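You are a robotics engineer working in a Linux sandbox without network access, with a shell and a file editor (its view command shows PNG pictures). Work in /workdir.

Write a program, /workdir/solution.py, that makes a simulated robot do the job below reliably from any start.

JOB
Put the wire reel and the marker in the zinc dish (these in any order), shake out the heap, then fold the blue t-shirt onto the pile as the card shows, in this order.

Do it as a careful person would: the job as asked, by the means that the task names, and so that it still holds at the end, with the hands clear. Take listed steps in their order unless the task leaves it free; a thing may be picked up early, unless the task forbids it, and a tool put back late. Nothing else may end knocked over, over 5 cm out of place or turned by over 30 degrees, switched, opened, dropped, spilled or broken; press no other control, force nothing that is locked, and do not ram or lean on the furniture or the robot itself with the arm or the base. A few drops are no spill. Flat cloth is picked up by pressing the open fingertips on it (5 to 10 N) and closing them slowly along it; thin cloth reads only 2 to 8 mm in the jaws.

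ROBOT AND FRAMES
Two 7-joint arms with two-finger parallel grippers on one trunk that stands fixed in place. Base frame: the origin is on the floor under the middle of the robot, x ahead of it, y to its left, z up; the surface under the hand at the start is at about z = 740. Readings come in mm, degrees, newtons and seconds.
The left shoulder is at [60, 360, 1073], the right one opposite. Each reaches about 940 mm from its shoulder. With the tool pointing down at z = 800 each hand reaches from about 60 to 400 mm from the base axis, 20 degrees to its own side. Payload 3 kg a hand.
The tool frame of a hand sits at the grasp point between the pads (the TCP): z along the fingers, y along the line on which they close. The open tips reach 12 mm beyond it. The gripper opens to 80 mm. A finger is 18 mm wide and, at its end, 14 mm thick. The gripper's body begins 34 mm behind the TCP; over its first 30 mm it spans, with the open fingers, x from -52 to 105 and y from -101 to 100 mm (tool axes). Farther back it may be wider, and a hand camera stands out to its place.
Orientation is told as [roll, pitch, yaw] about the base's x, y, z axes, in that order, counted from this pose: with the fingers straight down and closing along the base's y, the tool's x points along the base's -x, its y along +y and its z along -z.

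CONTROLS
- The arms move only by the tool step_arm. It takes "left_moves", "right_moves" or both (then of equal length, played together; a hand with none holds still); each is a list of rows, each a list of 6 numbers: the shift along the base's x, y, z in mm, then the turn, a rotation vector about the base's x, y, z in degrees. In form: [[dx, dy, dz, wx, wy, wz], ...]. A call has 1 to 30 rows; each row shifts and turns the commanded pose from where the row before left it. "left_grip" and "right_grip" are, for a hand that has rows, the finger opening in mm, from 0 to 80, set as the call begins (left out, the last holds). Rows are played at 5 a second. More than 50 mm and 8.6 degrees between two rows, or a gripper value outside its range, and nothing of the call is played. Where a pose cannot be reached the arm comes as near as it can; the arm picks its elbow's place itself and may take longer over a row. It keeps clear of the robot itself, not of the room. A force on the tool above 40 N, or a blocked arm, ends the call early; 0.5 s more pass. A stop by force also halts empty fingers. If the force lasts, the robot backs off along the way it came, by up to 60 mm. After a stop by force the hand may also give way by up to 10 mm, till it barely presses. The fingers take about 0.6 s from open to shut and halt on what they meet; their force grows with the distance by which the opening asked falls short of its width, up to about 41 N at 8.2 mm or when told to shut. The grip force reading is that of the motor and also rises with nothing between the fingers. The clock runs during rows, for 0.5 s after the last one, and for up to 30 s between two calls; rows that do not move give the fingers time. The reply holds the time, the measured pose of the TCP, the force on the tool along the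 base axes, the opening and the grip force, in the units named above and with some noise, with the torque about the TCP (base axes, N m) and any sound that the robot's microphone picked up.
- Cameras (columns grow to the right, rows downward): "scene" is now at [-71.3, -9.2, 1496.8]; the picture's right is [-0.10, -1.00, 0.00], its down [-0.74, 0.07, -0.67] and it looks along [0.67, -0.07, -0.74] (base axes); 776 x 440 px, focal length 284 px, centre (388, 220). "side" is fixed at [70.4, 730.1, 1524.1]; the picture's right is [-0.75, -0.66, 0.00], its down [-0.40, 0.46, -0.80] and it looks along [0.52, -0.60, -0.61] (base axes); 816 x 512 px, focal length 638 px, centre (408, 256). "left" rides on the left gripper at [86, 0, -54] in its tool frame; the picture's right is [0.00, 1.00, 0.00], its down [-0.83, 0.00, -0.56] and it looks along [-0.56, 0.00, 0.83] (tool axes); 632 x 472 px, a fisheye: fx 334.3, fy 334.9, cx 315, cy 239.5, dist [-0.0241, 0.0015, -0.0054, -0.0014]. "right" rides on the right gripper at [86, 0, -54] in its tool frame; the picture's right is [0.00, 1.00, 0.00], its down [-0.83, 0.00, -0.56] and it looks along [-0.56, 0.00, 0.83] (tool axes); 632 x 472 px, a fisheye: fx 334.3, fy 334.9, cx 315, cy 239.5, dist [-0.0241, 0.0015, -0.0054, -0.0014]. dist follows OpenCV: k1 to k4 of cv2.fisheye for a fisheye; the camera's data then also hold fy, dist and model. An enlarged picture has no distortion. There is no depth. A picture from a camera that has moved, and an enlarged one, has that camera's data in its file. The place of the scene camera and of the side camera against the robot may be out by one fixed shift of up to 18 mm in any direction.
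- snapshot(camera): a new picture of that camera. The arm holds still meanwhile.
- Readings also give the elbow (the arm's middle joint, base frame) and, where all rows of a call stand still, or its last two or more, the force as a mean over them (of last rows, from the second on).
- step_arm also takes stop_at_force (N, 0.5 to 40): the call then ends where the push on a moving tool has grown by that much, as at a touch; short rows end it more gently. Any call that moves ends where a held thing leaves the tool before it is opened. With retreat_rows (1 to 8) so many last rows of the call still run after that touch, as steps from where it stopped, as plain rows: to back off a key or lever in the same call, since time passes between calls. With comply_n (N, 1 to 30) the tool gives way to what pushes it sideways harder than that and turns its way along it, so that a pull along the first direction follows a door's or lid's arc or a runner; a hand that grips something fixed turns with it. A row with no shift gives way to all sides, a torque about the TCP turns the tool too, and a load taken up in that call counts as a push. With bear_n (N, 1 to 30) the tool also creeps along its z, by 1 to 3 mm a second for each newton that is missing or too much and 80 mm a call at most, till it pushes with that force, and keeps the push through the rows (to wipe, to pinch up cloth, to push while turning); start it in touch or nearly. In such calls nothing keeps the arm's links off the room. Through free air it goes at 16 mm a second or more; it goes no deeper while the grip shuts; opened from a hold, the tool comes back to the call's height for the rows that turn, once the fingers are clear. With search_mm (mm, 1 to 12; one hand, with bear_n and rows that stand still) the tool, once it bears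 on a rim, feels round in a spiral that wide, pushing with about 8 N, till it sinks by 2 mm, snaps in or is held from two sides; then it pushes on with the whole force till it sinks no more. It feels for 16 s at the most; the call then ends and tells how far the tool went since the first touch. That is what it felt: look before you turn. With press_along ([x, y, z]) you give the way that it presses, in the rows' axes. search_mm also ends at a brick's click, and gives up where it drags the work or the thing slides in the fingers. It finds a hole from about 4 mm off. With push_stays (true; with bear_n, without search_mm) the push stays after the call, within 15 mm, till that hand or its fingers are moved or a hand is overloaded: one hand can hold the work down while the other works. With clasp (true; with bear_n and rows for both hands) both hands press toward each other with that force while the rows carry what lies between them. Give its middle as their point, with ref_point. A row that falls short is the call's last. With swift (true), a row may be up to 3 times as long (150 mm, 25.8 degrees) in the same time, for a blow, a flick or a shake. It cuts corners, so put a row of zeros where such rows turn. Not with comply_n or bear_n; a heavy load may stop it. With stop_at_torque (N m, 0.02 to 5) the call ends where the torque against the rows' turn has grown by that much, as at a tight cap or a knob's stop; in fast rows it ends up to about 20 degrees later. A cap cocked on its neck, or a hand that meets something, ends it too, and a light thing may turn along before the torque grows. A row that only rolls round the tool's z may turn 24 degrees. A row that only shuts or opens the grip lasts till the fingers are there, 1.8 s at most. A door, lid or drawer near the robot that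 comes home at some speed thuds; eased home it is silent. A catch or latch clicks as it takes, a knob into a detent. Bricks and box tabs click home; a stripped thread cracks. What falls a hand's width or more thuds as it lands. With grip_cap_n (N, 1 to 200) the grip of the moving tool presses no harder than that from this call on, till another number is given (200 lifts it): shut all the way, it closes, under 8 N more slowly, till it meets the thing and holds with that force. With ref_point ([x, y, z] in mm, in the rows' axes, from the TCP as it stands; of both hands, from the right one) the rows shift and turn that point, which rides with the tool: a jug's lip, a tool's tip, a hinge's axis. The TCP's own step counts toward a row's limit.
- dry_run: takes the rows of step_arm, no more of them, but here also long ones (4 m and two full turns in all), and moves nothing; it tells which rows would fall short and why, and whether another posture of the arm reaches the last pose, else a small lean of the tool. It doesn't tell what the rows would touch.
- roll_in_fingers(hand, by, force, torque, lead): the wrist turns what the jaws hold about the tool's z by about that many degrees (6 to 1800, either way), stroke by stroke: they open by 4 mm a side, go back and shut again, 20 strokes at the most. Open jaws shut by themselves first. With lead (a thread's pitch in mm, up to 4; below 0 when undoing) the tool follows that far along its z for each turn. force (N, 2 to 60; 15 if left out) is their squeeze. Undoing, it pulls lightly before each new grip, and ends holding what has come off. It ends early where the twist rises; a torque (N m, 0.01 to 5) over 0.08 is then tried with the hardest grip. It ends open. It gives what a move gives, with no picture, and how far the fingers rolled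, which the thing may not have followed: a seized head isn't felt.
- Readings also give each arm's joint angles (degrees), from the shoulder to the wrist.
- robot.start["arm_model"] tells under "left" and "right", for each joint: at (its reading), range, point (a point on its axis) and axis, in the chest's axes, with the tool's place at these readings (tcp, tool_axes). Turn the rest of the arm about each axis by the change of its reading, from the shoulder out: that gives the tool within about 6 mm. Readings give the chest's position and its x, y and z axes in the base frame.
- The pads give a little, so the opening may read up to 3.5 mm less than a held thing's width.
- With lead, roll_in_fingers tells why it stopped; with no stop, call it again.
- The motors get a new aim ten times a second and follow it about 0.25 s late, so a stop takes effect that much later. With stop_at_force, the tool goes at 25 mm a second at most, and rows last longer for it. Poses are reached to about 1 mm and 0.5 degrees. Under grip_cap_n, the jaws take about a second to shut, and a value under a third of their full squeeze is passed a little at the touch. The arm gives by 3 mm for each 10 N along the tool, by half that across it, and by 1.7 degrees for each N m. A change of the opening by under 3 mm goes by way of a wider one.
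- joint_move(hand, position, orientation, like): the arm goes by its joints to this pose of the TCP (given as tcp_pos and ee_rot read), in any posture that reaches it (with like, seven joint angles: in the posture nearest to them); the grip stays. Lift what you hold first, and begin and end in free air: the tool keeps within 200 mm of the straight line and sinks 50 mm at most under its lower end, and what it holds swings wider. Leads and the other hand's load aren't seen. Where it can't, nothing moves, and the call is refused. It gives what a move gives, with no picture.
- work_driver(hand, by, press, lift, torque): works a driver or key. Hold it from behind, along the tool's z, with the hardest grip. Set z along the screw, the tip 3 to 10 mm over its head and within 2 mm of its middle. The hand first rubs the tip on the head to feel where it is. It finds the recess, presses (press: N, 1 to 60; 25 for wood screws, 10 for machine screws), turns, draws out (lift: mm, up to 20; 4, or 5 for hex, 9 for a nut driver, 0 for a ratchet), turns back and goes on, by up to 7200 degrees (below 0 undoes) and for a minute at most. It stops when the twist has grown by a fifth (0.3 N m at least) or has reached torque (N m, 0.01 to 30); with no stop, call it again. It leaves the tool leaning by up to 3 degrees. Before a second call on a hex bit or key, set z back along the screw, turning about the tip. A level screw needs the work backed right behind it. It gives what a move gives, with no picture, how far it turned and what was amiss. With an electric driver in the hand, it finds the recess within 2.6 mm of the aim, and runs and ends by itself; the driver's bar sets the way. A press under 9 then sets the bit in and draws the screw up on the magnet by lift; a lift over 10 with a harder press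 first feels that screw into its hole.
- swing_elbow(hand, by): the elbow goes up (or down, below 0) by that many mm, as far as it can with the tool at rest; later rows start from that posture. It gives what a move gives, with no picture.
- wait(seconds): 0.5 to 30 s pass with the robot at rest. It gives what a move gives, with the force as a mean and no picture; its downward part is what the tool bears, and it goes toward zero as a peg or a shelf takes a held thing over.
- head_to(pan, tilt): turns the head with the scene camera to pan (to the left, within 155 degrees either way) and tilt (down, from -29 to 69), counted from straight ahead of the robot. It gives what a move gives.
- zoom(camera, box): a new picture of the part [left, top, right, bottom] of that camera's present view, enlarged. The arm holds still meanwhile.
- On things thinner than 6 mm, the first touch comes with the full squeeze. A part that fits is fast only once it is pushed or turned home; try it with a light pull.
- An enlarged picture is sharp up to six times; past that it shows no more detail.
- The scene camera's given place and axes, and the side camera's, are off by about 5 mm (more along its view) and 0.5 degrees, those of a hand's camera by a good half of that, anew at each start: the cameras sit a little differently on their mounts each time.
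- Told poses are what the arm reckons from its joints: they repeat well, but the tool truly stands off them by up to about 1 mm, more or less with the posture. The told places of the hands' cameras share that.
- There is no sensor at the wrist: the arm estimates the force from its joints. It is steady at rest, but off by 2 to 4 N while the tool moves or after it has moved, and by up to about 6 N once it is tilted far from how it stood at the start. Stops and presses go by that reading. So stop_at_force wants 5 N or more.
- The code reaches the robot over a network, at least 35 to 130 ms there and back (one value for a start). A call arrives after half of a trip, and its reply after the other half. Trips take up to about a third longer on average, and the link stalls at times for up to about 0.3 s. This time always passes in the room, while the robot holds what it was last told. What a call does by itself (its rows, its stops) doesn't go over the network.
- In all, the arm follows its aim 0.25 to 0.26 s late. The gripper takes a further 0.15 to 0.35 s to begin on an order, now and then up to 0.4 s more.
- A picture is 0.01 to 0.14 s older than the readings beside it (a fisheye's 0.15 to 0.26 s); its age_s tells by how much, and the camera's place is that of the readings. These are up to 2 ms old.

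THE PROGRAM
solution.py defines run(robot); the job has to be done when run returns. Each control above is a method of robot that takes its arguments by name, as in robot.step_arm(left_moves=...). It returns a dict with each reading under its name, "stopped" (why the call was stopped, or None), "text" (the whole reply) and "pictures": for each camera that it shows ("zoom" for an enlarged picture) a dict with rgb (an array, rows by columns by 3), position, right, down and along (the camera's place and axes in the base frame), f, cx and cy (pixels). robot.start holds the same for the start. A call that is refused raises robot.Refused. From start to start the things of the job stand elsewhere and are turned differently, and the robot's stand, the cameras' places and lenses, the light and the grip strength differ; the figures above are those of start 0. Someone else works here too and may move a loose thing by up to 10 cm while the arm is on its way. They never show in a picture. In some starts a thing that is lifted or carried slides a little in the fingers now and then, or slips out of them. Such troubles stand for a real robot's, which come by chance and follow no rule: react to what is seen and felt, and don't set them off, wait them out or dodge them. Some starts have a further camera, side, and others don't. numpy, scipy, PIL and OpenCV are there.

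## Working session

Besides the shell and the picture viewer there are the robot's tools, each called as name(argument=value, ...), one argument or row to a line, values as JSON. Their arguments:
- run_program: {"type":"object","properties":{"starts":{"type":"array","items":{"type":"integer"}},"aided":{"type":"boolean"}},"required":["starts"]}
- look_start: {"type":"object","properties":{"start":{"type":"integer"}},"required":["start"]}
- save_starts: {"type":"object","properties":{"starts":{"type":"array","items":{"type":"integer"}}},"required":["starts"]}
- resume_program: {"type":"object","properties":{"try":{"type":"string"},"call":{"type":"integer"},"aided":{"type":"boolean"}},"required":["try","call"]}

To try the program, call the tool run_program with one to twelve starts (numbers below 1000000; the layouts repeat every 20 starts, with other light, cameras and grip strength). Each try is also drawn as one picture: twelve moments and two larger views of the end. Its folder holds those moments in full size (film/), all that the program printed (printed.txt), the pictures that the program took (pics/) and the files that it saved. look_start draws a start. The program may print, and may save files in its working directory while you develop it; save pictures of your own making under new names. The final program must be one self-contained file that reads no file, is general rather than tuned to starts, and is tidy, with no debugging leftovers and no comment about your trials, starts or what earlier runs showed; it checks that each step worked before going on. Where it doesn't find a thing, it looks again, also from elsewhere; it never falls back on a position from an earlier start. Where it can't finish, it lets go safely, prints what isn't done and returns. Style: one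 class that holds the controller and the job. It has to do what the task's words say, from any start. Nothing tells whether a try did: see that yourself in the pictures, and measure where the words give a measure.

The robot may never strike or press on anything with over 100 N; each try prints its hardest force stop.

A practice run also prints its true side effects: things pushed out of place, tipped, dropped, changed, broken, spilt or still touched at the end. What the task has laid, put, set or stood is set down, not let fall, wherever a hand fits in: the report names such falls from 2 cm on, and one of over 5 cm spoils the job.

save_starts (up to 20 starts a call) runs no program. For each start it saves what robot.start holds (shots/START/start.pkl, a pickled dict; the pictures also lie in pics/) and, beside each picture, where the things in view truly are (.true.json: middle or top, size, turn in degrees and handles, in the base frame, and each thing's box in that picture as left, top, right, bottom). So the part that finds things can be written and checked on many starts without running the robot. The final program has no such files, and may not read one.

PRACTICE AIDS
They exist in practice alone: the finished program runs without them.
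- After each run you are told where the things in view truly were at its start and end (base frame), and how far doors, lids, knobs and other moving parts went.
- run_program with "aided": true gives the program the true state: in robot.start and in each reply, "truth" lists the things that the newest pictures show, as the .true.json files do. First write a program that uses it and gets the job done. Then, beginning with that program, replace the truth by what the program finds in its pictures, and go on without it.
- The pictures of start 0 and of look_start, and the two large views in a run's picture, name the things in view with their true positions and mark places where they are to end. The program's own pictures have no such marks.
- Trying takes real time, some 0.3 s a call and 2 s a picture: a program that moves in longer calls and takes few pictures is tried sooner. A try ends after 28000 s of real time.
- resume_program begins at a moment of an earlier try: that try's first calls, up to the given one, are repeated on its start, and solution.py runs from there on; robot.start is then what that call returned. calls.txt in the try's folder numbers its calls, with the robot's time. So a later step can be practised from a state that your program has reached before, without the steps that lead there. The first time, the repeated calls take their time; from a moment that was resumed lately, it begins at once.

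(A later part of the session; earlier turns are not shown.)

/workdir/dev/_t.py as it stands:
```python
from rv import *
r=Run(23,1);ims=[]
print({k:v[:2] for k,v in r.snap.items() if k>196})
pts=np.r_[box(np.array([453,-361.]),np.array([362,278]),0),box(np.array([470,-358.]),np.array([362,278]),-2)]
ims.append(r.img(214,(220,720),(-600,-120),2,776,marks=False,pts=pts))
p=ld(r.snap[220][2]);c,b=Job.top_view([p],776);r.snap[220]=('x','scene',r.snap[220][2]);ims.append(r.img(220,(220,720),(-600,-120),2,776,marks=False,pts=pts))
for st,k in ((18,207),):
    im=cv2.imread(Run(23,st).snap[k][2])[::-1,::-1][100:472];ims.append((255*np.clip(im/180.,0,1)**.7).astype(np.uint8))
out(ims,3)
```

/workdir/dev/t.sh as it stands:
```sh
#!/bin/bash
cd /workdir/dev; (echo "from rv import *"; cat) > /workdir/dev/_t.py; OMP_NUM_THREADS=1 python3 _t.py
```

```bash
cd /workdir/dev; for s in 18 8 2 5 7 17 0 1; do echo $s $(grep '^     shirt' /workdir/runs/023_start$s/log.txt | tail -7 | grep -o 'top [0-9]*' | tr '\n' ' '); done; awk '/packet/{f=1} f' /workdir/runs/023_start1/log.txt | head -8 | cut -c1-210; ./t.sh <<'E'
ims=[]
for st,k in ((15,125),(10,110),(10,150),(3,119),(10,94),(10,135),(3,182),(4,75)):
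    ims.append(Run(23,st).img(k,(160,900),(-420,420),1.05,745))
out(ims,4)
E
```

```text
18 top 781 top 781 top 800 top 799 top 1168 top 814 top 813
8 top 795 top 795 top 796 top 799 top 1154 top 813 top 811
2 top 784 top 784 top 786 top 788 top 1145 top 824 top 824
5 top 795 top 795 top 800 top 812 top 1162 top 818 top 818
7 top 795 top 795 top 807 top 802 top 1171 top 826 top 826
17 top 796 top 796 top 799 top 801 top 1152 top 814 top 814
0 top 782 top 782 top 790 top 795 top 1164 top 853 top 852
1 top 779 top 779 top 780 top 783 top 784 top 1140 top 842
   packet [124, 330] [-141, 322] [0, 142, 144, 148, 148, 150, 150, 150, 146, 0] [0, -146, -152, -156, -160, -162, -166, -168, -154, 0]
#215 t319.6|4899 press<pinch 5  l:462,121,900 F1,2,2 w40.0 r[0,0,-90] q[41,3,-10,144,1,33,-60] r:452,-143,900 F0,0,1 w40.0 r[0,0,90] q[119,-45,-92,142,-60,55,-20]
#216 t321.5|4933 press<pinch 3  l:462,121,768 F0,0,2 w40.0 r[0,0,-90] q[37,24,-5,142,9,14,-66] r:452,-144,768 F0,1,0 w40.0 r[0,0,90] q[137,-52,-119,138,-78,44,-10]
#217 t322.7|4966 press<pinch 3  l:462,121,765 F0,-1,5 w40.0 r[0,0,-90] q[37,25,-4,141,9,14,-66] r:452,-144,764 F-1,0,3 w40.0 r[0,0,90] q[138,-52,-119,138,-79,44,-9]
#218 t328.2|5176 pinch<onto_pile 1  l:463,122,765 F-1,-1,8 w8.0 r[0,0,-90] q[37,25,-4,141,9,14,-66] r:451,-144,762 F-2,-1,7 w4.5 r[0,0,90] q[138,-52,-120,138,-80,44,-9]
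#219 t331.0|5277 carry<sweep 7  l:357,122,1139 F1,0,1 w8.0 r[0,0,-90] q[44,-32,-4,140,-2,72,-49] r:357,-144,1137 F0,0,-1 w4.5 r[0,0,90] q[99,-55,-46,139,-36,87,-20]
#220 t0.0|5280 onto_pile snapshot scene
     shirt 367,148,842 350,-167,824 356,-46,890 356,57,898 416,-9,779 top 1140 open 0.10
```

View /workdir/dev/out/a.png

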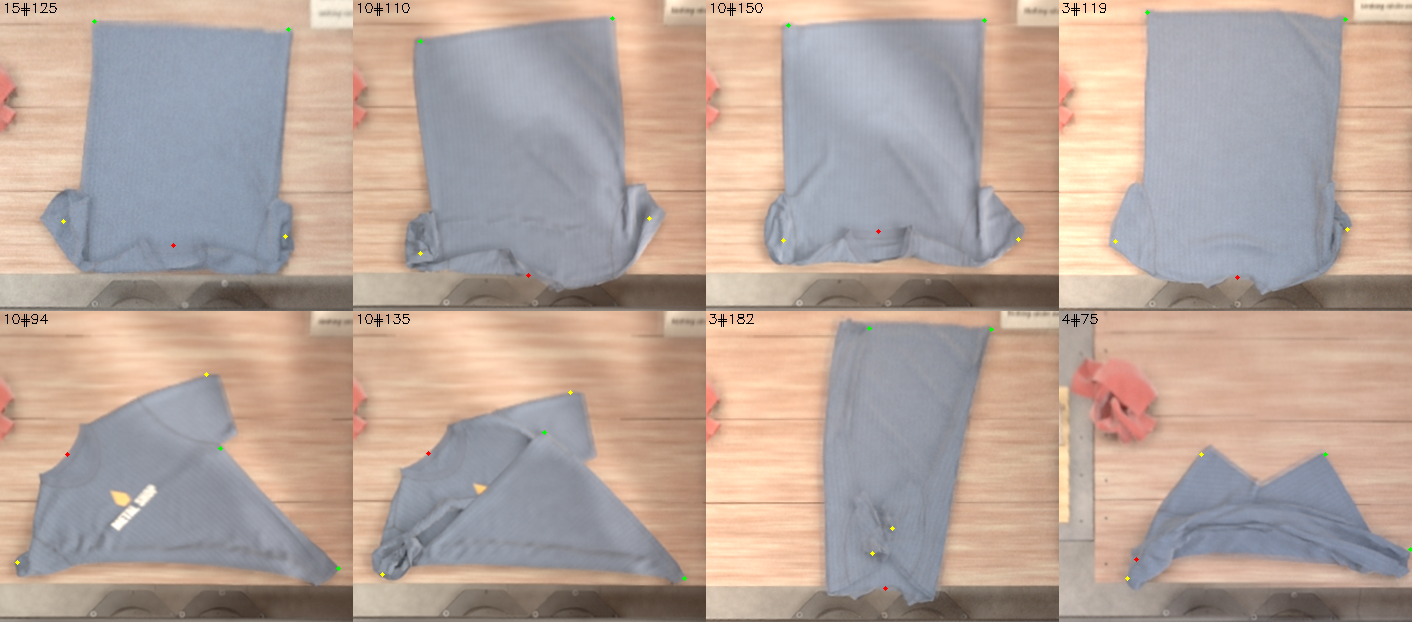

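```bash
cd /workdir/dev; ls -la . p; wc -l p/*.py; cat mk.sh; cat expG.py
```

```text
.:
total 156
drwxr-xr-x 7 agent agent 4096 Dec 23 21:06 .
drwxr-xr-x 8 agent agent 4096 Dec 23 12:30 ..
-rw-r--r-- 1 agent agent  181 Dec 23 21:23 _t.py
-rw-r--r-- 1 agent agent 1500 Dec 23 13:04 air.py
-rw-r--r-- 1 agent agent 2092 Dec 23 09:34 cam.py
-rw-r--r-- 1 agent agent  933 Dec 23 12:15 col.py
-rw-r--r-- 1 agent agent 1028 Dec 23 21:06 dig.py
-rw-r--r-- 1 agent agent 5616 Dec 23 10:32 expA.py
-rw-r--r-- 1 agent agent 2598 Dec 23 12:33 expB.py
-rw-r--r-- 1 agent agent 1643 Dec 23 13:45 expC.py
-rw-r--r-- 1 agent agent  520 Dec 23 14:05 expD.py
-rw-r--r-- 1 agent agent  968 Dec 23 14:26 expE.py
-rw-r--r-- 1 agent agent 1023 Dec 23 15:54 expF.py
-rw-r--r-- 1 agent agent 1432 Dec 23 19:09 expG.py
-rw-r--r-- 1 agent agent 1209 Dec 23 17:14 expH.py
-rwxr-xr-x 1 agent agent  108 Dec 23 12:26 lg.sh
-rw-r--r-- 1 agent agent 3943 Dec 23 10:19 lib.py
-rwxr-xr-x 1 agent agent  131 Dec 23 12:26 mk.sh
drwxr-xr-x 2 agent agent 4096 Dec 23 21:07 out
drwxr-xr-x 2 agent agent 4096 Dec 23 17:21 p
drwxr-xr-x 2 agent agent 4096 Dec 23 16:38 p_018
drwxr-xr-x 2 agent agent 4096 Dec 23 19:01 p_022
-rwxr-xr-x 1 agent agent  443 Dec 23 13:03 pr.sh
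-rw-r--r-- 1 agent agent 2143 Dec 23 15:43 rv.py
-rw-r--r-- 1 agent agent  765 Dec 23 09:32 sheet.py
-rw-r--r-- 1 agent agent  143 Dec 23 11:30 show.py
drwxr-xr-x 2 agent agent 4096 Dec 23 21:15 sim
-rwxr-xr-x 1 agent agent  114 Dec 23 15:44 t.sh
-rw-r--r-- 1 agent agent  730 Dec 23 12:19 v1.py
-rw-r--r-- 1 agent agent  594 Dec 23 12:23 v2.py
-rw-r--r-- 1 agent agent  839 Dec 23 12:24 v3.py
-rw-r--r-- 1 agent agent  452 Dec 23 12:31 v4.py
-rw-r--r-- 1 agent agent  190 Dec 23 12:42 v5.py
-rw-r--r-- 1 agent agent  325 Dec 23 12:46 v6.py
-rw-r--r-- 1 agent agent 1046 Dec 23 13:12 v7.py
-rw-r--r-- 1 agent agent  681 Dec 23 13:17 v8.py
-rw-r--r-- 1 agent agent  918 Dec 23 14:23 v9.py
-rw-r--r-- 1 agent agent  556 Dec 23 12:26 var.py

p:
total 76
drwxr-xr-x 2 agent agent  4096 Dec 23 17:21 .
drwxr-xr-x 7 agent agent  4096 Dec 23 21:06 ..
-rw-r--r-- 1 agent agent 14870 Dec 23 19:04 a_head.py
-rw-r--r-- 1 agent agent 12556 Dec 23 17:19 b_motion.py
-rw-r--r-- 1 agent agent  5232 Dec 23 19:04 c_things.py
-rw-r--r-- 1 agent agent 11891 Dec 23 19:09 d_unfold.py
-rw-r--r-- 1 agent agent  9325 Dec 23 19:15 e_fold.py
-rw-r--r-- 1 agent agent  2065 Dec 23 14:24 z_debug.py
  308 p/a_head.py
  232 p/b_motion.py
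   92 p/c_things.py
  206 p/d_unfold.py
  161 p/e_fold.py
   31 p/z_debug.py
 1030 total
#!/bin/bash
# job + logging + what comes on stdin
cat /workdir/dev/p/[a-y]_*.py /workdir/dev/p/z_debug.py - > /workdir/solution.py
def setup(j,k):
    j.above=(28,22)[k%2]
    j.holding=[(215,25,10),(206,25,10),(215,25,0),(225,25,10),(215,25,20),(215,25,10)][k%6]
    # closing, inset, opening, window
    j.sleeving=[(90,12,32,(.3,110,290)),(90,20,36,(0,275,305)),(0,24,36,(0,150,290)),(90,20,36,(0,210,255))][(k+k//4)%4]
    j.corner_closing=k%2
    j.slack=(8,20)[k//3%2];j.hem_slack=(40,25)[k//6%2]
    j.packet_pinch=[(10,50),(28,40)][k//2%2]
    P('VAR',j.above,j.holding,j.sleeving,j.corner_closing,j.slack,j.hem_slack,j.packet_pinch)
def run(robot):
    r=Spy(robot);j=Job(r);st=KEY[tuple(robot.start['left_tcp_pos'])];r.cap=5600
    setup(j,ORDER.index(st) if st in ORDER else st)
    try:
        j.survey(j.clear_table())
        while 1:
            r.cap=5600;F=j.shake_out();P('FLAT',F);r.cap=7800
            try:
                j.fold_sides(F);j.fold_hem(F)
                m=j.look(TABLE+10);j.peek('left',np.array([400.,j.lane]),1150);j.rest()
                y=j.measure_pile()[1];j.pull_pile(np.clip(F[1]-320,-400,-350))
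                j.onto_pile(F,m);break
            except Failed as e: P('FAILED',e);j.put_down()
        j.overlook();j.peek('right',j.pile[0],1200)
        j.move({'left':[j.aim('left',j.pile[0]+[-20,330],z,-90,(0,-40)) for z in (1100,880)]});j.snapshot('left');j.rest()
        j.push_pile(y,795);j.rest()
    except Failed as e: P('FAILED',e)
    except TimeoutError: P('TIMEOUT')
ORDER=[18,7,5,17,0,8,2,3,15,10,1,4]
```

```bash
cd /workdir/dev; cat p/a_head.py
```

```text
"""Clears the table, shakes out the blue t-shirt and folds it onto the pile.

Lengths are in mm and angles in degrees, in the base frame. A hand's pose is the vector
[x, y, z, yaw, lean_x, lean_y]: the tool turned by yaw about the vertical, and its fingers
then leant that many degrees toward +x and +y. Places on the shirt are (u, v): across from
its middle, and down from the neck points.
"""
import cv2
import numpy as np
from scipy import ndimage, optimize
from scipy.spatial.transform import Rotation

HANDS = ('left', 'right')
SIDE = {'left': 1, 'right': -1}
OTHER = {'left': 'right', 'right': 'left'}
SHOULDER = {hand: np.array([60., 360. * side, 1073.]) for hand, side in SIDE.items()}
REST_JOINTS = [10, -33, 10, 100, 5, 113, 20]
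SIDEWAYS_JOINTS = [0, 10, -10, 115, 95, 70, -115]
TABLE = 740.
TABLE_EDGE, FARTHEST = 245., 865.  # between these x cloth can be pinched up
UNDER_SHELF = 1430.
MAX_TABLE_LEAN = 28.
HANG_X, HANG_Z, SPREAD_X = 600., 1640., 520.  # where one hand and two hands hold the shirt up
COLLAR_X = 180.  # where the neck lies while the shirt is folded, just over the table's edge

# The map of the table: cell size, and the place of every cell.
CELL = 2.5
CORNER = np.array([110., -1050.])
GRID = np.stack(np.meshgrid(np.arange(CORNER[0], 1050, CELL), np.arange(CORNER[1], 600, CELL), indexing='ij'), -1)

# Half the outline of a t-shirt that lies flat, from the back of the neck to the hem.
HALF_SHIRT = np.array([(0, 22), (45, 16), (76, 0), (95, 18), (216, 70), (369, 188), (280, 312), (245, 275), (245, 680)], float)
SHIRT = np.r_[HALF_SHIRT, HALF_SHIRT[:0:-1] * [-1, 1]]
SHIRT_LENGTH, HALF_WIDTH = 670., 236.
FOLDED_WIDTH, FOLDED_LENGTH = 278., 364.
DISH_SIZE = np.array([164., 134.])
PILE_SIZE, PILE_TOP = np.array([362., 278.]), 779.

# For each loose thing: its size from above, half its height, its hue against the wood, its place across the dish.
THINGS = {'wire reel': ((48, 48), 14, -127, 29), 'marker': ((111, 18), 9, -84, -27)}


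class Failed(Exception):
    """A step could not be done."""


def unit(vector):
    return np.asarray(vector, float) / max(np.linalg.norm(vector), 1e-9)


def bearing(vector):
    return np.degrees(np.arctan2(vector[1], vector[0]))


def heading(angle):
    return np.array([np.cos(np.radians(angle)), np.sin(np.radians(angle))])


def wrap(angle, period=360.):
    return (angle + period / 2) % period - period / 2


def attitude(pose):
    return Rotation.from_rotvec([pose[5], -pose[4], 0], degrees=True) * Rotation.from_euler('z', pose[3], degrees=True)


def project(picture, points):
    """Pixels of points in a picture; NaN where they are out of view."""
    offset = np.asarray(points, float) - picture['position']
    x, y, z = (offset @ np.asarray(picture[axis], float) for axis in ('right', 'down', 'along'))
    radius = np.hypot(x, y) + 1e-9
    angle = np.arctan2(radius, z)
    if 'dist' in picture:
        spread = angle * np.polyval([*picture['dist'][::-1], 1], angle ** 2)
    else:
        spread = np.tan(angle)
    column = picture['cx'] + picture['f'] * spread * x / radius
    row = picture['cy'] + picture.get('fy', picture['f']) * spread * y / radius
    rows, columns = picture['rgb'].shape[:2]
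    seen = (angle < 1.02) & (column >= 0) & (column <= columns - 1) & (row >= 0) & (row <= rows - 1)
    return np.where(seen[..., None], np.stack([column, row], -1), np.nan)


def sample(picture, points):
    """Colours of a grid of points, and how far to trust each: not at all out of view or behind the open fingers."""
    pixels = np.nan_to_num(project(picture, points), nan=-9).astype(np.float32)
    rows, columns = picture['rgb'].shape[:2]
    margin = np.minimum(pixels, [columns, rows] - pixels).min(-1)
    if 'dist' in picture:
        across, down = np.moveaxis(pixels - [picture['cx'], picture['cy']], -1, 0)
        between = np.minimum(0.31 * picture['f'] - np.abs(across), 0.58 * picture['f'] - down)
        margin = np.minimum(margin, np.maximum(0.24 * picture['f'] - down, between))
    colours = cv2.remap(picture['rgb'], pixels[..., 0], pixels[..., 1], cv2.INTER_LINEAR)
    return colours.astype(np.float32), np.clip(margin / 20, 0, 1)


def at_height(points, z):
    return np.concatenate([points, np.full(points.shape[:-1] + (1,), z)], -1)


def tint(colours, channel, blur=1.):
    """Log ratio of the green (1) or blue (2) channel to the red one."""
    colours = cv2.GaussianBlur(colours, (0, 0), blur) + 3
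    return np.log(colours[..., channel] / colours[..., 0])


def to_cells(points):
    return (np.asarray(points, float) - CORNER) / CELL


def lookup(field, points):
    return ndimage.map_coordinates(field, np.moveaxis(to_cells(points), -1, 0), order=1, mode='nearest')


def region(polygon):
    """The map's cells inside a polygon."""
    mask = np.zeros(GRID.shape[:2], np.uint8)
    cv2.fillPoly(mask, [np.round(to_cells(polygon)[:, ::-1] * 8).astype(np.int32)], 1, shift=3)
    return mask > 0


def area(mask):
    return mask.sum() * CELL ** 2


def depth_inside(mask):
    """Distance of every cell from the mask's edge, negative outside."""
    inside, outside = (cv2.distanceTransform(m.astype(np.uint8), cv2.DIST_L2, 5) for m in (mask, ~mask))
    return CELL * np.where(mask, inside - 0.5, 0.5 - outside)


def blobs(mask):
    """The connected parts of a mask, largest first."""
    labels, count = ndimage.label(mask)
    sizes = np.bincount(labels.ravel())[1:]
    return [labels == k + 1 for k in np.argsort(-sizes)[:6]]


def resample(polygon, step):
    """Evenly spaced points round a closed polygon."""
    ring = np.r_[polygon, polygon[:1]]
    along = np.r_[0, np.cumsum(np.linalg.norm(np.diff(ring, axis=0), axis=1))]
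    marks = np.linspace(0, along[-1], max(8, int(along[-1] / step)), endpoint=False)
    return np.stack([np.interp(marks, along, ring[:, k]) for k in (0, 1)], 1)


def outline(mask, step=5.):
    """Points round a mask, anticlockwise."""
    contours = cv2.findContours(mask.astype(np.uint8), cv2.RETR_EXTERNAL, cv2.CHAIN_APPROX_NONE)[0]
    points = max(contours, key=len)[:, 0, ::-1] * CELL + CORNER
    points = resample(ndimage.gaussian_filter1d(points, 1.5, axis=0, mode='wrap'), step)
    return points if cv2.contourArea(points.astype(np.float32), True) > 0 else points[::-1]


def rectangle(mask):
    """Middle, size (long side first) and bearing of the long side of the smallest rectangle round a mask."""
    middle, size, angle = cv2.minAreaRect(outline(mask, 2.5).astype(np.float32))
    return np.array(middle), np.sort(size)[::-1], wrap(angle + 90 * (size[0] < size[1]), 180)


def box(middle, size, angle):
    """The corners of a rectangle."""
    return middle + np.array([(1, 1), (-1, 1), (-1, -1), (1, -1)]) * size / 2 @ [heading(angle), heading(angle + 90)]


def place(frame, points):
    """Table places of shirt places (u, v). A frame is x, y of the neck and the bearing from there to the hem."""
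    return frame[:2] + np.asarray(points, float) @ [heading(frame[2] + 90), heading(frame[2])]


def unplace(frame, points):
    return (np.asarray(points, float) - frame[:2]) @ np.transpose([heading(frame[2] + 90), heading(frame[2])])


def side_view(picture, top, width=210.):
    """Cloth that hangs from a point, seen on the upright plane through it: points, cloth mask, mask of what is in view."""
    across = heading(bearing(top - picture['position']) + 90)
    heights, offsets = np.meshgrid(np.arange(top[2] + 30, TABLE - 120, -3.), np.arange(-width, width, 3.), indexing='ij')
    points = np.dstack([top[:2] + offsets[..., None] * across, heights])
    colours, weight = sample(picture, points)
    seen = ndimage.binary_erosion(weight > 0, iterations=2, border_value=1)
    blue, bright = tint(colours, 2, 0.8), colours.mean(-1)
    core = seen & (np.abs(offsets) < width - 130) & (bright < np.percentile(bright[seen], 70))
    if core.sum() < 50:
        return points, np.zeros_like(seen), seen
    cloth, room = np.percentile(blue[core], 90), np.percentile(blue[seen], 25)
    darkness = np.log((np.median(bright[seen & (blue < room + 0.1)]) + 3) / (bright + 3))
    mask = seen & ((blue - room) / max(cloth - room, 0.4) + 0.45 * np.clip(darkness, -1, 0.8) > 0.6) & (bright < 205)
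    parts = blobs(ndimage.binary_opening(mask)) or [mask]
    mask = max(parts, key=lambda part: (part & core).sum())
    return points, ndimage.binary_fill_holes(mask), seen


def lowest(points, mask, seen):
    """The lowest point of hanging cloth."""
    rows = np.flatnonzero(mask.any(1))[-3:]
    if not len(rows):
        raise Failed('the hanging shirt is not in sight')
    return points[rows][mask[rows]].mean(0)


def print_mask(colours, cloth):
    """Where the light print shows on the dark cloth."""
    red = cv2.GaussianBlur(colours[..., 0], (0, 0), 1.)
    around = ndimage.median_filter(red[::4, ::4], 9).repeat(4, 0).repeat(4, 1)[:red.shape[0], :red.shape[1]]
    return ndimage.binary_erosion(cloth, iterations=5) & (red > 1.5 * around + 8)


def fit_collar(mask):
    """The frame in which the neck and shoulders of a flat shirt fit the mask's outline best, and how far off they are on average."""
    depth, edge, rim = depth_inside(mask), outline(mask, 15.), resample(SHIRT, 8.)
    rim = rim[rim[:, 1] < 66]

    def misses(frame):
        points = place(frame, rim)
        return np.where(points[:, 0] > TABLE_EDGE + 8, lookup(depth, points), 25.)

    # First guesses put the middle of the neck at each point of the edge in turn.
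    angles = bearing((np.roll(edge, -9, 0) - np.roll(edge, 9, 0)).T) + 90
    guesses = [np.r_[point - HALF_SHIRT[0, 1] * heading(angle), angle] for point, angle in zip(edge, angles)]
    guesses.sort(key=lambda frame: np.minimum(np.abs(misses(frame)), 30).mean())
    best = min((optimize.least_squares(misses, guess, loss='cauchy', f_scale=5., x_scale=[1, 1, 0.2], max_nfev=30)
                for guess in guesses[:12]), key=lambda result: result.cost)
    return best.x, np.minimum(np.abs(best.fun), 30).mean()


def free_sleeve(mask):
    """For a shirt that lies doubled between a shoulder and the hem: the hand at its blunter end, and the far corner next to that."""
    edge = outline(mask)
    ends = edge[[edge[:, 1].argmax(), edge[:, 1].argmin()]]
    hand = HANDS[np.argmax([(np.linalg.norm(GRID[mask] - end, axis=1) < 130).sum() for end in ends])]
    bend = wrap(bearing((np.roll(edge, -8, 0) - edge).T) - bearing((edge - np.roll(edge, 8, 0)).T))
    depth = (edge[:, 0] - edge[:, 0].min()) * (edge[:, 0] < FARTHEST)
    corners = edge[(bend == ndimage.maximum_filter1d(bend, 15, mode='wrap')) & (bend > 50) & (depth > 0.65 * depth.max())]
    return hand, max(corners, key=lambda corner: corner[1] * SIDE[hand], default=edge[depth.argmax()])


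def extent(mask, frame, first, last):
    """How far the cloth reaches to the left and to the right (u), for each 10 mm between two v."""
    spots = np.stack(np.meshgrid(np.arange(-300, 301, 2.), np.arange(first, last, 10.)), -1)
    covered = np.where(lookup(mask.astype(float), place(frame, spots)) > 0.5, spots[..., 0], 0)
    return np.array([covered.max(1), covered.min(1)])


def far_edge(mask, frame, across):
    """How far the cloth reaches toward the hem (v) at some u."""
    spots = unplace(frame, GRID[mask])
    return np.array([spots[np.abs(spots[:, 0] - u) < 12, 1].max(initial=0) for u in across])


def outermost(mask, frame, hand, slant, first, last):
    """The place (u, v) between two v where the outline reaches farthest out on a hand's side, counting v in by slant."""
    spots = unplace(frame, outline(mask))
    return spots[np.argmax(spots @ [SIDE[hand], slant] - 1e3 * ((spots[:, 1] < first) | (spots[:, 1] > last)))]


def inward(mask, point):
    """The direction from a point at the cloth's edge into the cloth."""
    near = mask & (np.linalg.norm(GRID - point, axis=-1) < 70)
    return unit(GRID[near].mean(0) - point) if near.any() else np.zeros(2)


def find_dish(blueness):
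    """Middle and bearing of the long side of the grey rectangle that stands out best from the wood, or None."""
    grey = np.interp(blueness, [0.08, 0.25, 0.7, 0.85], [0, 1, 1, 0])
    grey[ndimage.binary_dilation(blueness < -0.5, iterations=4)] = 0.8
    offsets = np.stack(np.mgrid[-56:57, -56:57], -1) * CELL
    in_reach = (np.linalg.norm(GRID - SHOULDER['right'][:2], axis=-1) < 860) & (np.abs(GRID[..., 0] - 575) < 265)
    best = (0.45, None)
    for angle in range(0, 180, 5):
        beyond = (np.abs(offsets @ np.transpose([heading(angle), heading(angle + 90)])) - DISH_SIZE / 2 - 4).max(-1)
        inside, ring = (beyond <= 0) & (beyond > -40), (beyond > 0) & (beyond < 22)
        score = cv2.filter2D(grey.astype(np.float32), -1, inside / inside.sum() - ring / ring.sum()) * in_reach
        best = max(best, (score.max(), (GRID[np.unravel_index(score.argmax(), score.shape)], angle)), key=lambda entry: entry[0])
    return best[1]


def find_pile(blueness):
    """The rectangle round the blue patch that is most like a folded shirt, or None."""
    parts = [ndimage.binary_fill_holes(part) for part in blobs(ndimage.binary_opening((blueness > 0.7) & (GRID[..., 0] > TABLE_EDGE), iterations=3))]
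    fits = [(np.abs(rectangle(part)[1] / PILE_SIZE - 1).sum() + 2 * abs(area(part) / PILE_SIZE.prod() - 0.95), rectangle(part)) for part in parts]
    return min([fit for fit in fits if fit[0] < 0.7], key=lambda fit: fit[0], default=(0, None))[1]


def find_thing(name, colours, blueness):
    """The rectangle round a loose thing in a top view, or None."""
    size, _, hue, _ = THINGS[name]
    wood = (np.abs(blueness) < 0.12) & (colours.min(-1) > 10)
    green, blue = (tint(colours, channel, 0.6) for channel in (1, 2))
    chroma = np.stack([green, blue - green], -1)
    chroma -= np.median(chroma[wood], 0)
    strength, off_hue = chroma @ heading(hue), np.abs(chroma @ heading(hue + 90))
    vivid = (strength > 0.24) & (off_hue < 0.38 * strength) & (GRID[..., 0] > TABLE_EDGE) & (GRID[..., 1] < 480)
    fits = []
    for part in blobs(ndimage.binary_opening(ndimage.binary_closing(vivid, iterations=3), iterations=2)):
        peak = np.percentile(strength[part], 75)
        core = ndimage.binary_closing(part & (strength > 0.45 * peak), iterations=3)
        if core.sum() > 50:
            fits.append((np.abs(rectangle(core)[1] - size).sum() / 40 + 0.35 / peak, rectangle(core)))
    return min([fit for fit in fits if fit[0] < 2], key=lambda fit: fit[0], default=(0, None))[1]


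def meet(rays):
    """The point nearest to some rays (origin, point on it), and its largest distance from them."""
    planes = [np.eye(3) - np.outer(unit(point - origin), unit(point - origin)) for origin, point in rays]
    nearest = np.linalg.lstsq(sum(planes), sum(plane @ ray[0] for plane, ray in zip(planes, rays)), rcond=None)[0]
    return nearest, max(np.linalg.norm(plane @ (nearest - ray[0])) for plane, ray in zip(planes, rays))
```

```bash
cd /workdir/dev; cat p/b_motion.py
```

```text
class Job:
    """The controller and the job."""

    def __init__(self, robot):
        self.robot = robot
        self.now = dict(robot.start)
        self.overview = None  # the pictures of the table, if nothing has moved since they were taken
        self.lane = 0.  # y of the strip of table in which the shirt is worked on
        self.taken = GRID[..., 0] < TABLE_EDGE  # cells in which the shirt is not looked for

    # ---- moving ----

    def call(self, name, **arguments):
        reply = getattr(self.robot, name)(**arguments)
        self.now.update(reply)
        if name != 'snapshot':
            self.overview = None
        return reply

    def pose(self, hand):
        position = np.array(self.now[hand + '_tcp_pos'], float)
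        turn = Rotation.from_euler('xyz', self.now[hand + '_ee_rot'], degrees=True)
        fingers = turn.apply([0, 0, -1])
        lean = unit(fingers[:2]) * np.degrees(np.arccos(np.clip(-fingers[2], -1, 1)))
        yaw = bearing((attitude([0, 0, 0, 0, *lean]).inv() * turn).apply([1, 0, 0]))
        outward = bearing(position - SHOULDER[hand])
        return np.r_[position, outward + wrap(yaw - outward), lean]

    def opening(self, hand):
        return self.now[hand + '_gripper_width']

    @staticmethod
    def strain(hand, position, leans):
        """For each lean (x, y) of the tool at a position, by how much the wrist is too far from the shoulder or too near it."""
        angles = np.linalg.norm(leans, axis=1) + 1e-9
        fingers = np.c_[leans * (np.sin(np.radians(angles)) / angles)[:, None], -np.cos(np.radians(angles))]
        flange = position - 210 * fingers - SHOULDER[hand]
        span = np.hypot((flange * fingers).sum(1), np.linalg.norm(np.cross(flange, fingers), axis=1) - 88)
        return np.maximum(0, np.maximum(span - np.interp(angles, [0, MAX_TABLE_LEAN], [680, 706]), 255 - span))

    def lean_needed(self, hand, position):
        """The least lean away from the shoulder (toward it, if negative) that leaves the wrist well in reach."""
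        leans = np.array(sorted(range(-40, 111, 2), key=abs), float)
        return leans[self.strain(hand, position, np.outer(leans, unit((position - SHOULDER[hand])[:2]))).argmin()]

    def aim(self, hand, point, z, yaw=None, lean=None):
        """A pose at a point of the table's map and a height, leaning as asked or as the reach needs."""
        position = np.r_[point[:2], z]
        if lean is None:
            lean = self.lean_needed(hand, position)
        if np.ndim(lean) == 0:
            lean = lean * unit((position - SHOULDER[hand])[:2])
        return np.r_[position, self.pose(hand)[3] if yaw is None else yaw, lean]

    def raised(self, hand, by):
        return self.pose(hand) + [0, 0, by, 0, 0, 0]

    def move(self, paths, step=100., grip=None, pause=0, **options):
        """Takes each hand through its poses in rows of at most step mm. Tells whether it went all the way."""
        paths = {hand: np.vstack([self.pose(hand), poses]) for hand, poses in paths.items()}
        if not {'bear_n', 'stop_at_force'} & set(options):
            options['swift'] = True
        turn_step = 22. if 'swift' in options else 7.5
        rows = {hand: [] for hand in paths}
        for leg in range(max(map(len, paths.values())) - 1):
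            ends = {hand: path[np.minimum([leg, leg + 1], len(path) - 1)] for hand, path in paths.items()}
            count = max(max(np.linalg.norm((b - a)[:3]) / step, np.linalg.norm((b - a)[3:]) / turn_step) for a, b in ends.values())
            for hand, (a, b) in ends.items():
                poses = np.linspace(a, b, max(1, int(np.ceil(count))) + 1)
                rows[hand] += [[*(q - p)[:3], *(attitude(q) * attitude(p).inv()).as_rotvec(degrees=True)] for p, q in zip(poses, poses[1:])]
        for hand in paths:
            rows[hand] = np.array(rows[hand] + [[0] * 6] * pause).tolist()
            width = grip.get(hand) if isinstance(grip, dict) else grip
            if width is not None:
                options[hand + '_grip'] = width
        for first in range(0, max(map(len, rows.values())), 30):
            if self.call('step_arm', **{hand + '_moves': rows[hand][first:first + 30] for hand in paths}, **options)['stopped']:
                return False
        return all(np.linalg.norm((self.pose(hand) - path[-1])[:3]) < 25 for hand, path in paths.items())

    def repose(self, hand, pose, joints):
        """Takes a hand to a pose through free air, with the arm in the posture nearest to some joint angles."""
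        try:
            self.call('joint_move', hand=hand, position=pose[:3].tolist(), like=joints,
                      orientation=attitude(pose).as_euler('xyz', degrees=True).tolist())
        except self.robot.Refused:
            P('   refused')
            self.move({hand: [pose]})

    def mind_elbow(self, hand):
        """Brings an elbow that has drifted toward the other arm back over the line from the shoulder to the hand."""
        pose = self.pose(hand)
        outward = bearing(pose[:3] - SHOULDER[hand])
        if (self.now[hand + '_elbow'] - SHOULDER[hand])[:2] @ heading(outward - 90 * SIDE[hand]) > 130:
            P('   elbow', hand, self.now[hand + '_elbow'])
            self.repose(hand, pose, [-SIDE[hand] * outward, 15, 0, 135, 0, 30, SIDE[hand] * (pose[3] - outward)])

    def carry(self, paths, step=100., **options):
        """A move during which the shirt has to stay in the hands that hold it."""
        holding = [hand for hand in HANDS if self.holds([hand])]
        if not (holding and self.move(paths, step, **options) and self.holds(holding)):
            raise Failed('the shirt slipped out or the hand met something')

    def stand(self, hands, rows=1, grip=None, **options):
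        """Rows without a shift, for the fingers or for bearing down."""
        for hand in hands:
            options[hand + '_moves'] = [[0] * 6] * rows
            if grip is not None:
                options[hand + '_grip'] = grip
        return self.call('step_arm', **options)

    def rest(self):
        """Brings both hands to where their cameras overlook the table."""
        goals = {hand: self.aim(hand, (330, self.lane + 210 * SIDE[hand]), 1400, 0, 0) for hand in HANDS}
        if any(np.abs(self.pose(hand) - goals[hand]).max() > 8 or self.opening(hand) < 75 for hand in HANDS):
            self.move({hand: [self.raised(hand, max(0, 880 - self.pose(hand)[2])), goals[hand]] for hand in HANDS}, 140, 80, pause=1)
        for hand in HANDS:
            if np.abs(np.subtract(self.now[hand + '_joint angles'], REST_JOINTS)).max() > 35:
                self.repose(hand, goals[hand], REST_JOINTS)

    # ---- seeing ----

    def snapshot(self, camera):
        return self.call('snapshot', camera=camera)['pictures'][camera]

    @staticmethod
    def top_view(pictures, z=TABLE + 3):
        """The table from above: its colours, and each cell's blueness from 0 (bare wood) to 1 (the shirts)."""
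        points = at_height(GRID, z)
        colours, blueness, total = 0, 0, 1e-12
        for picture in pictures:
            seen, weight = sample(picture, points)
            blue = tint(seen, 2)
            on_table = (weight > 0.5) & (GRID[..., 0] > 260) & (np.abs(GRID[..., 1] + 100) < 600)
            wood, shirt = np.percentile(blue[on_table], [25, 97])
            blue = (blue - wood) / max(shirt - wood, 0.6)
            weight = weight * (1000 / np.linalg.norm(points - picture['position'], axis=-1)) ** 12
            colours, blueness, total = colours + seen * weight[..., None], blueness + blue * weight, total + weight
        return (colours / total[..., None]).astype(np.float32), blueness / total

    def overlook(self):
        """The hands' pictures of the whole table."""
        self.rest()
        if not self.overview:
            self.overview = [self.snapshot(hand) for hand in HANDS]
        return self.overview

    def peek(self, hand, point, z, yaw=0.):
        """A picture from close above a point, in which the fingers do not hide it."""
        self.move({hand: [self.aim(hand, point[:2] + (86 - 0.3 * (z + 54 - TABLE)) * heading(yaw), z, yaw)]}, 140, pause=1)
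        return self.snapshot(hand)

    def search(self, what, finder):
        """What a finder makes of the hands' pictures, taken from further places till it finds something."""
        for point in (None, (480, -380), (600, 50), (650, -560)):
            found = finder(self.overlook() if point is None else [self.peek('right', np.array(point), 1220)])
            if found is not None:
                return found
        raise Failed(f'the {what} was not found')

    def look(self, z=TABLE + 3):
        """The cells that the shirt covers."""
        self.colours, blueness = self.top_view(self.overlook(), z)
        parts = blobs(ndimage.binary_opening((blueness > 0.7) & ~self.taken, iterations=2))
        if not parts:
            raise Failed('the shirt is not in sight')
        return ndimage.binary_fill_holes(parts[0])

    # ---- handling cloth ----

    @staticmethod
    def tip_drop(pose, opening):
        """How far the lowest corner of the fingertips is under the TCP."""
        corners = [(x, y * (opening / 2 + 10), -12) for x in (-9, 9) for y in (-1, 1)]
        return -attitude(pose).apply(corners)[:, 2].min()

    @staticmethod
    def yaw_for(hand, point, closing, near=None):
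        """Of the two yaws that close the fingers along a bearing, the one that suits the wrist or is nearer to a given one."""
        if near is None:
            near = 0.6 * bearing(point[:2] - SHOULDER[hand][:2]) - 12 * SIDE[hand]
        return near + wrap(closing + 90 - near, 180)

    def level_pose(self, hand, point, z, yaw):
        """The pose nearest to a yaw and to upright that reaches a point with both fingertips at the same height."""
        turns, leans = (grid.ravel() for grid in np.mgrid[-90:91:10, -34:23:2])
        vectors = (leans * heading(yaw + turns)).T
        best = np.argmin(np.abs(turns) / 3 + np.abs(leans) / 2 + 3 * self.strain(hand, np.r_[point, z], vectors))
        return np.r_[point, z, yaw + turns[best], vectors[best]]

    def press(self, spots, opening, surface=TABLE, bear_n=7, **options):
        """Sets the open fingertips of each hand down at its spot (point, yaw) and bears on them."""
        poses = {hand: self.level_pose(hand, point, surface + 17, yaw) for hand, (point, yaw) in spots.items()}
        afar = [hand for hand, pose in poses.items() if np.linalg.norm((self.pose(hand) - pose)[:3]) > 50]
        if afar:
            self.move({hand: [self.aim(hand, poses[hand], surface + 150, poses[hand][3])] for hand in afar}, 140, opening)
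        for hand in afar:
            self.mind_elbow(hand)
        for pose in poses.values():
            pose[2] = surface + self.tip_drop(pose, opening) + 6
        self.move({hand: [pose + [0, 0, 30, 0, 0, 0], pose] for hand, pose in poses.items()}, 100, opening, pause=0 if afar else 1)
        for _ in range(3):
            self.stand(poses, 3, bear_n=bear_n, **options)
            if all(self.now[hand + '_wrist_force'][2] > 2.5 for hand in poses):
                return

    def pinch(self, spots, opening=40, least=2., surface=TABLE):
        """Pinches up the cloth at a spot (point, yaw, way into the cloth) for each hand. Tells whether all of them hold some."""
        missing = list(spots)
        for tries in range(3):
            self.press({hand: (spots[hand][0] + 8 * tries * spots[hand][2], spots[hand][1]) for hand in missing}, opening + 6 * tries, surface)
            if self.stand(missing, 1, 0, bear_n=7)['stopped']:
                self.stand(missing, 1, 0)
            missing = [hand for hand in missing if not self.holds([hand], least if tries < 2 else 1.2)]
            if not missing:
                return True
        self.let_go(spots)
        return False

    def holds(self, hands, least=0.8):
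        return all(least < self.opening(hand) < 27 for hand in hands)

    def let_go(self, hands, opening=40):
        """Opens the fingers and draws them out of the cloth."""
        self.stand(hands, 1, opening)
        self.move({hand: [self.aim(hand, self.pose(hand), self.pose(hand)[2] + 90)] for hand in hands})

    def slip_off(self, hands, onward):
        """Lets go of an edge that trails from the fingers, going on the same way so that it falls flat."""
        self.stand(hands, 1, 18)
        self.move({hand: [self.aim(hand, self.pose(hand)[:2] + 28 * onward, self.pose(hand)[2] + up) for up in (10, 90)] for hand in hands}, 45, 36)
```

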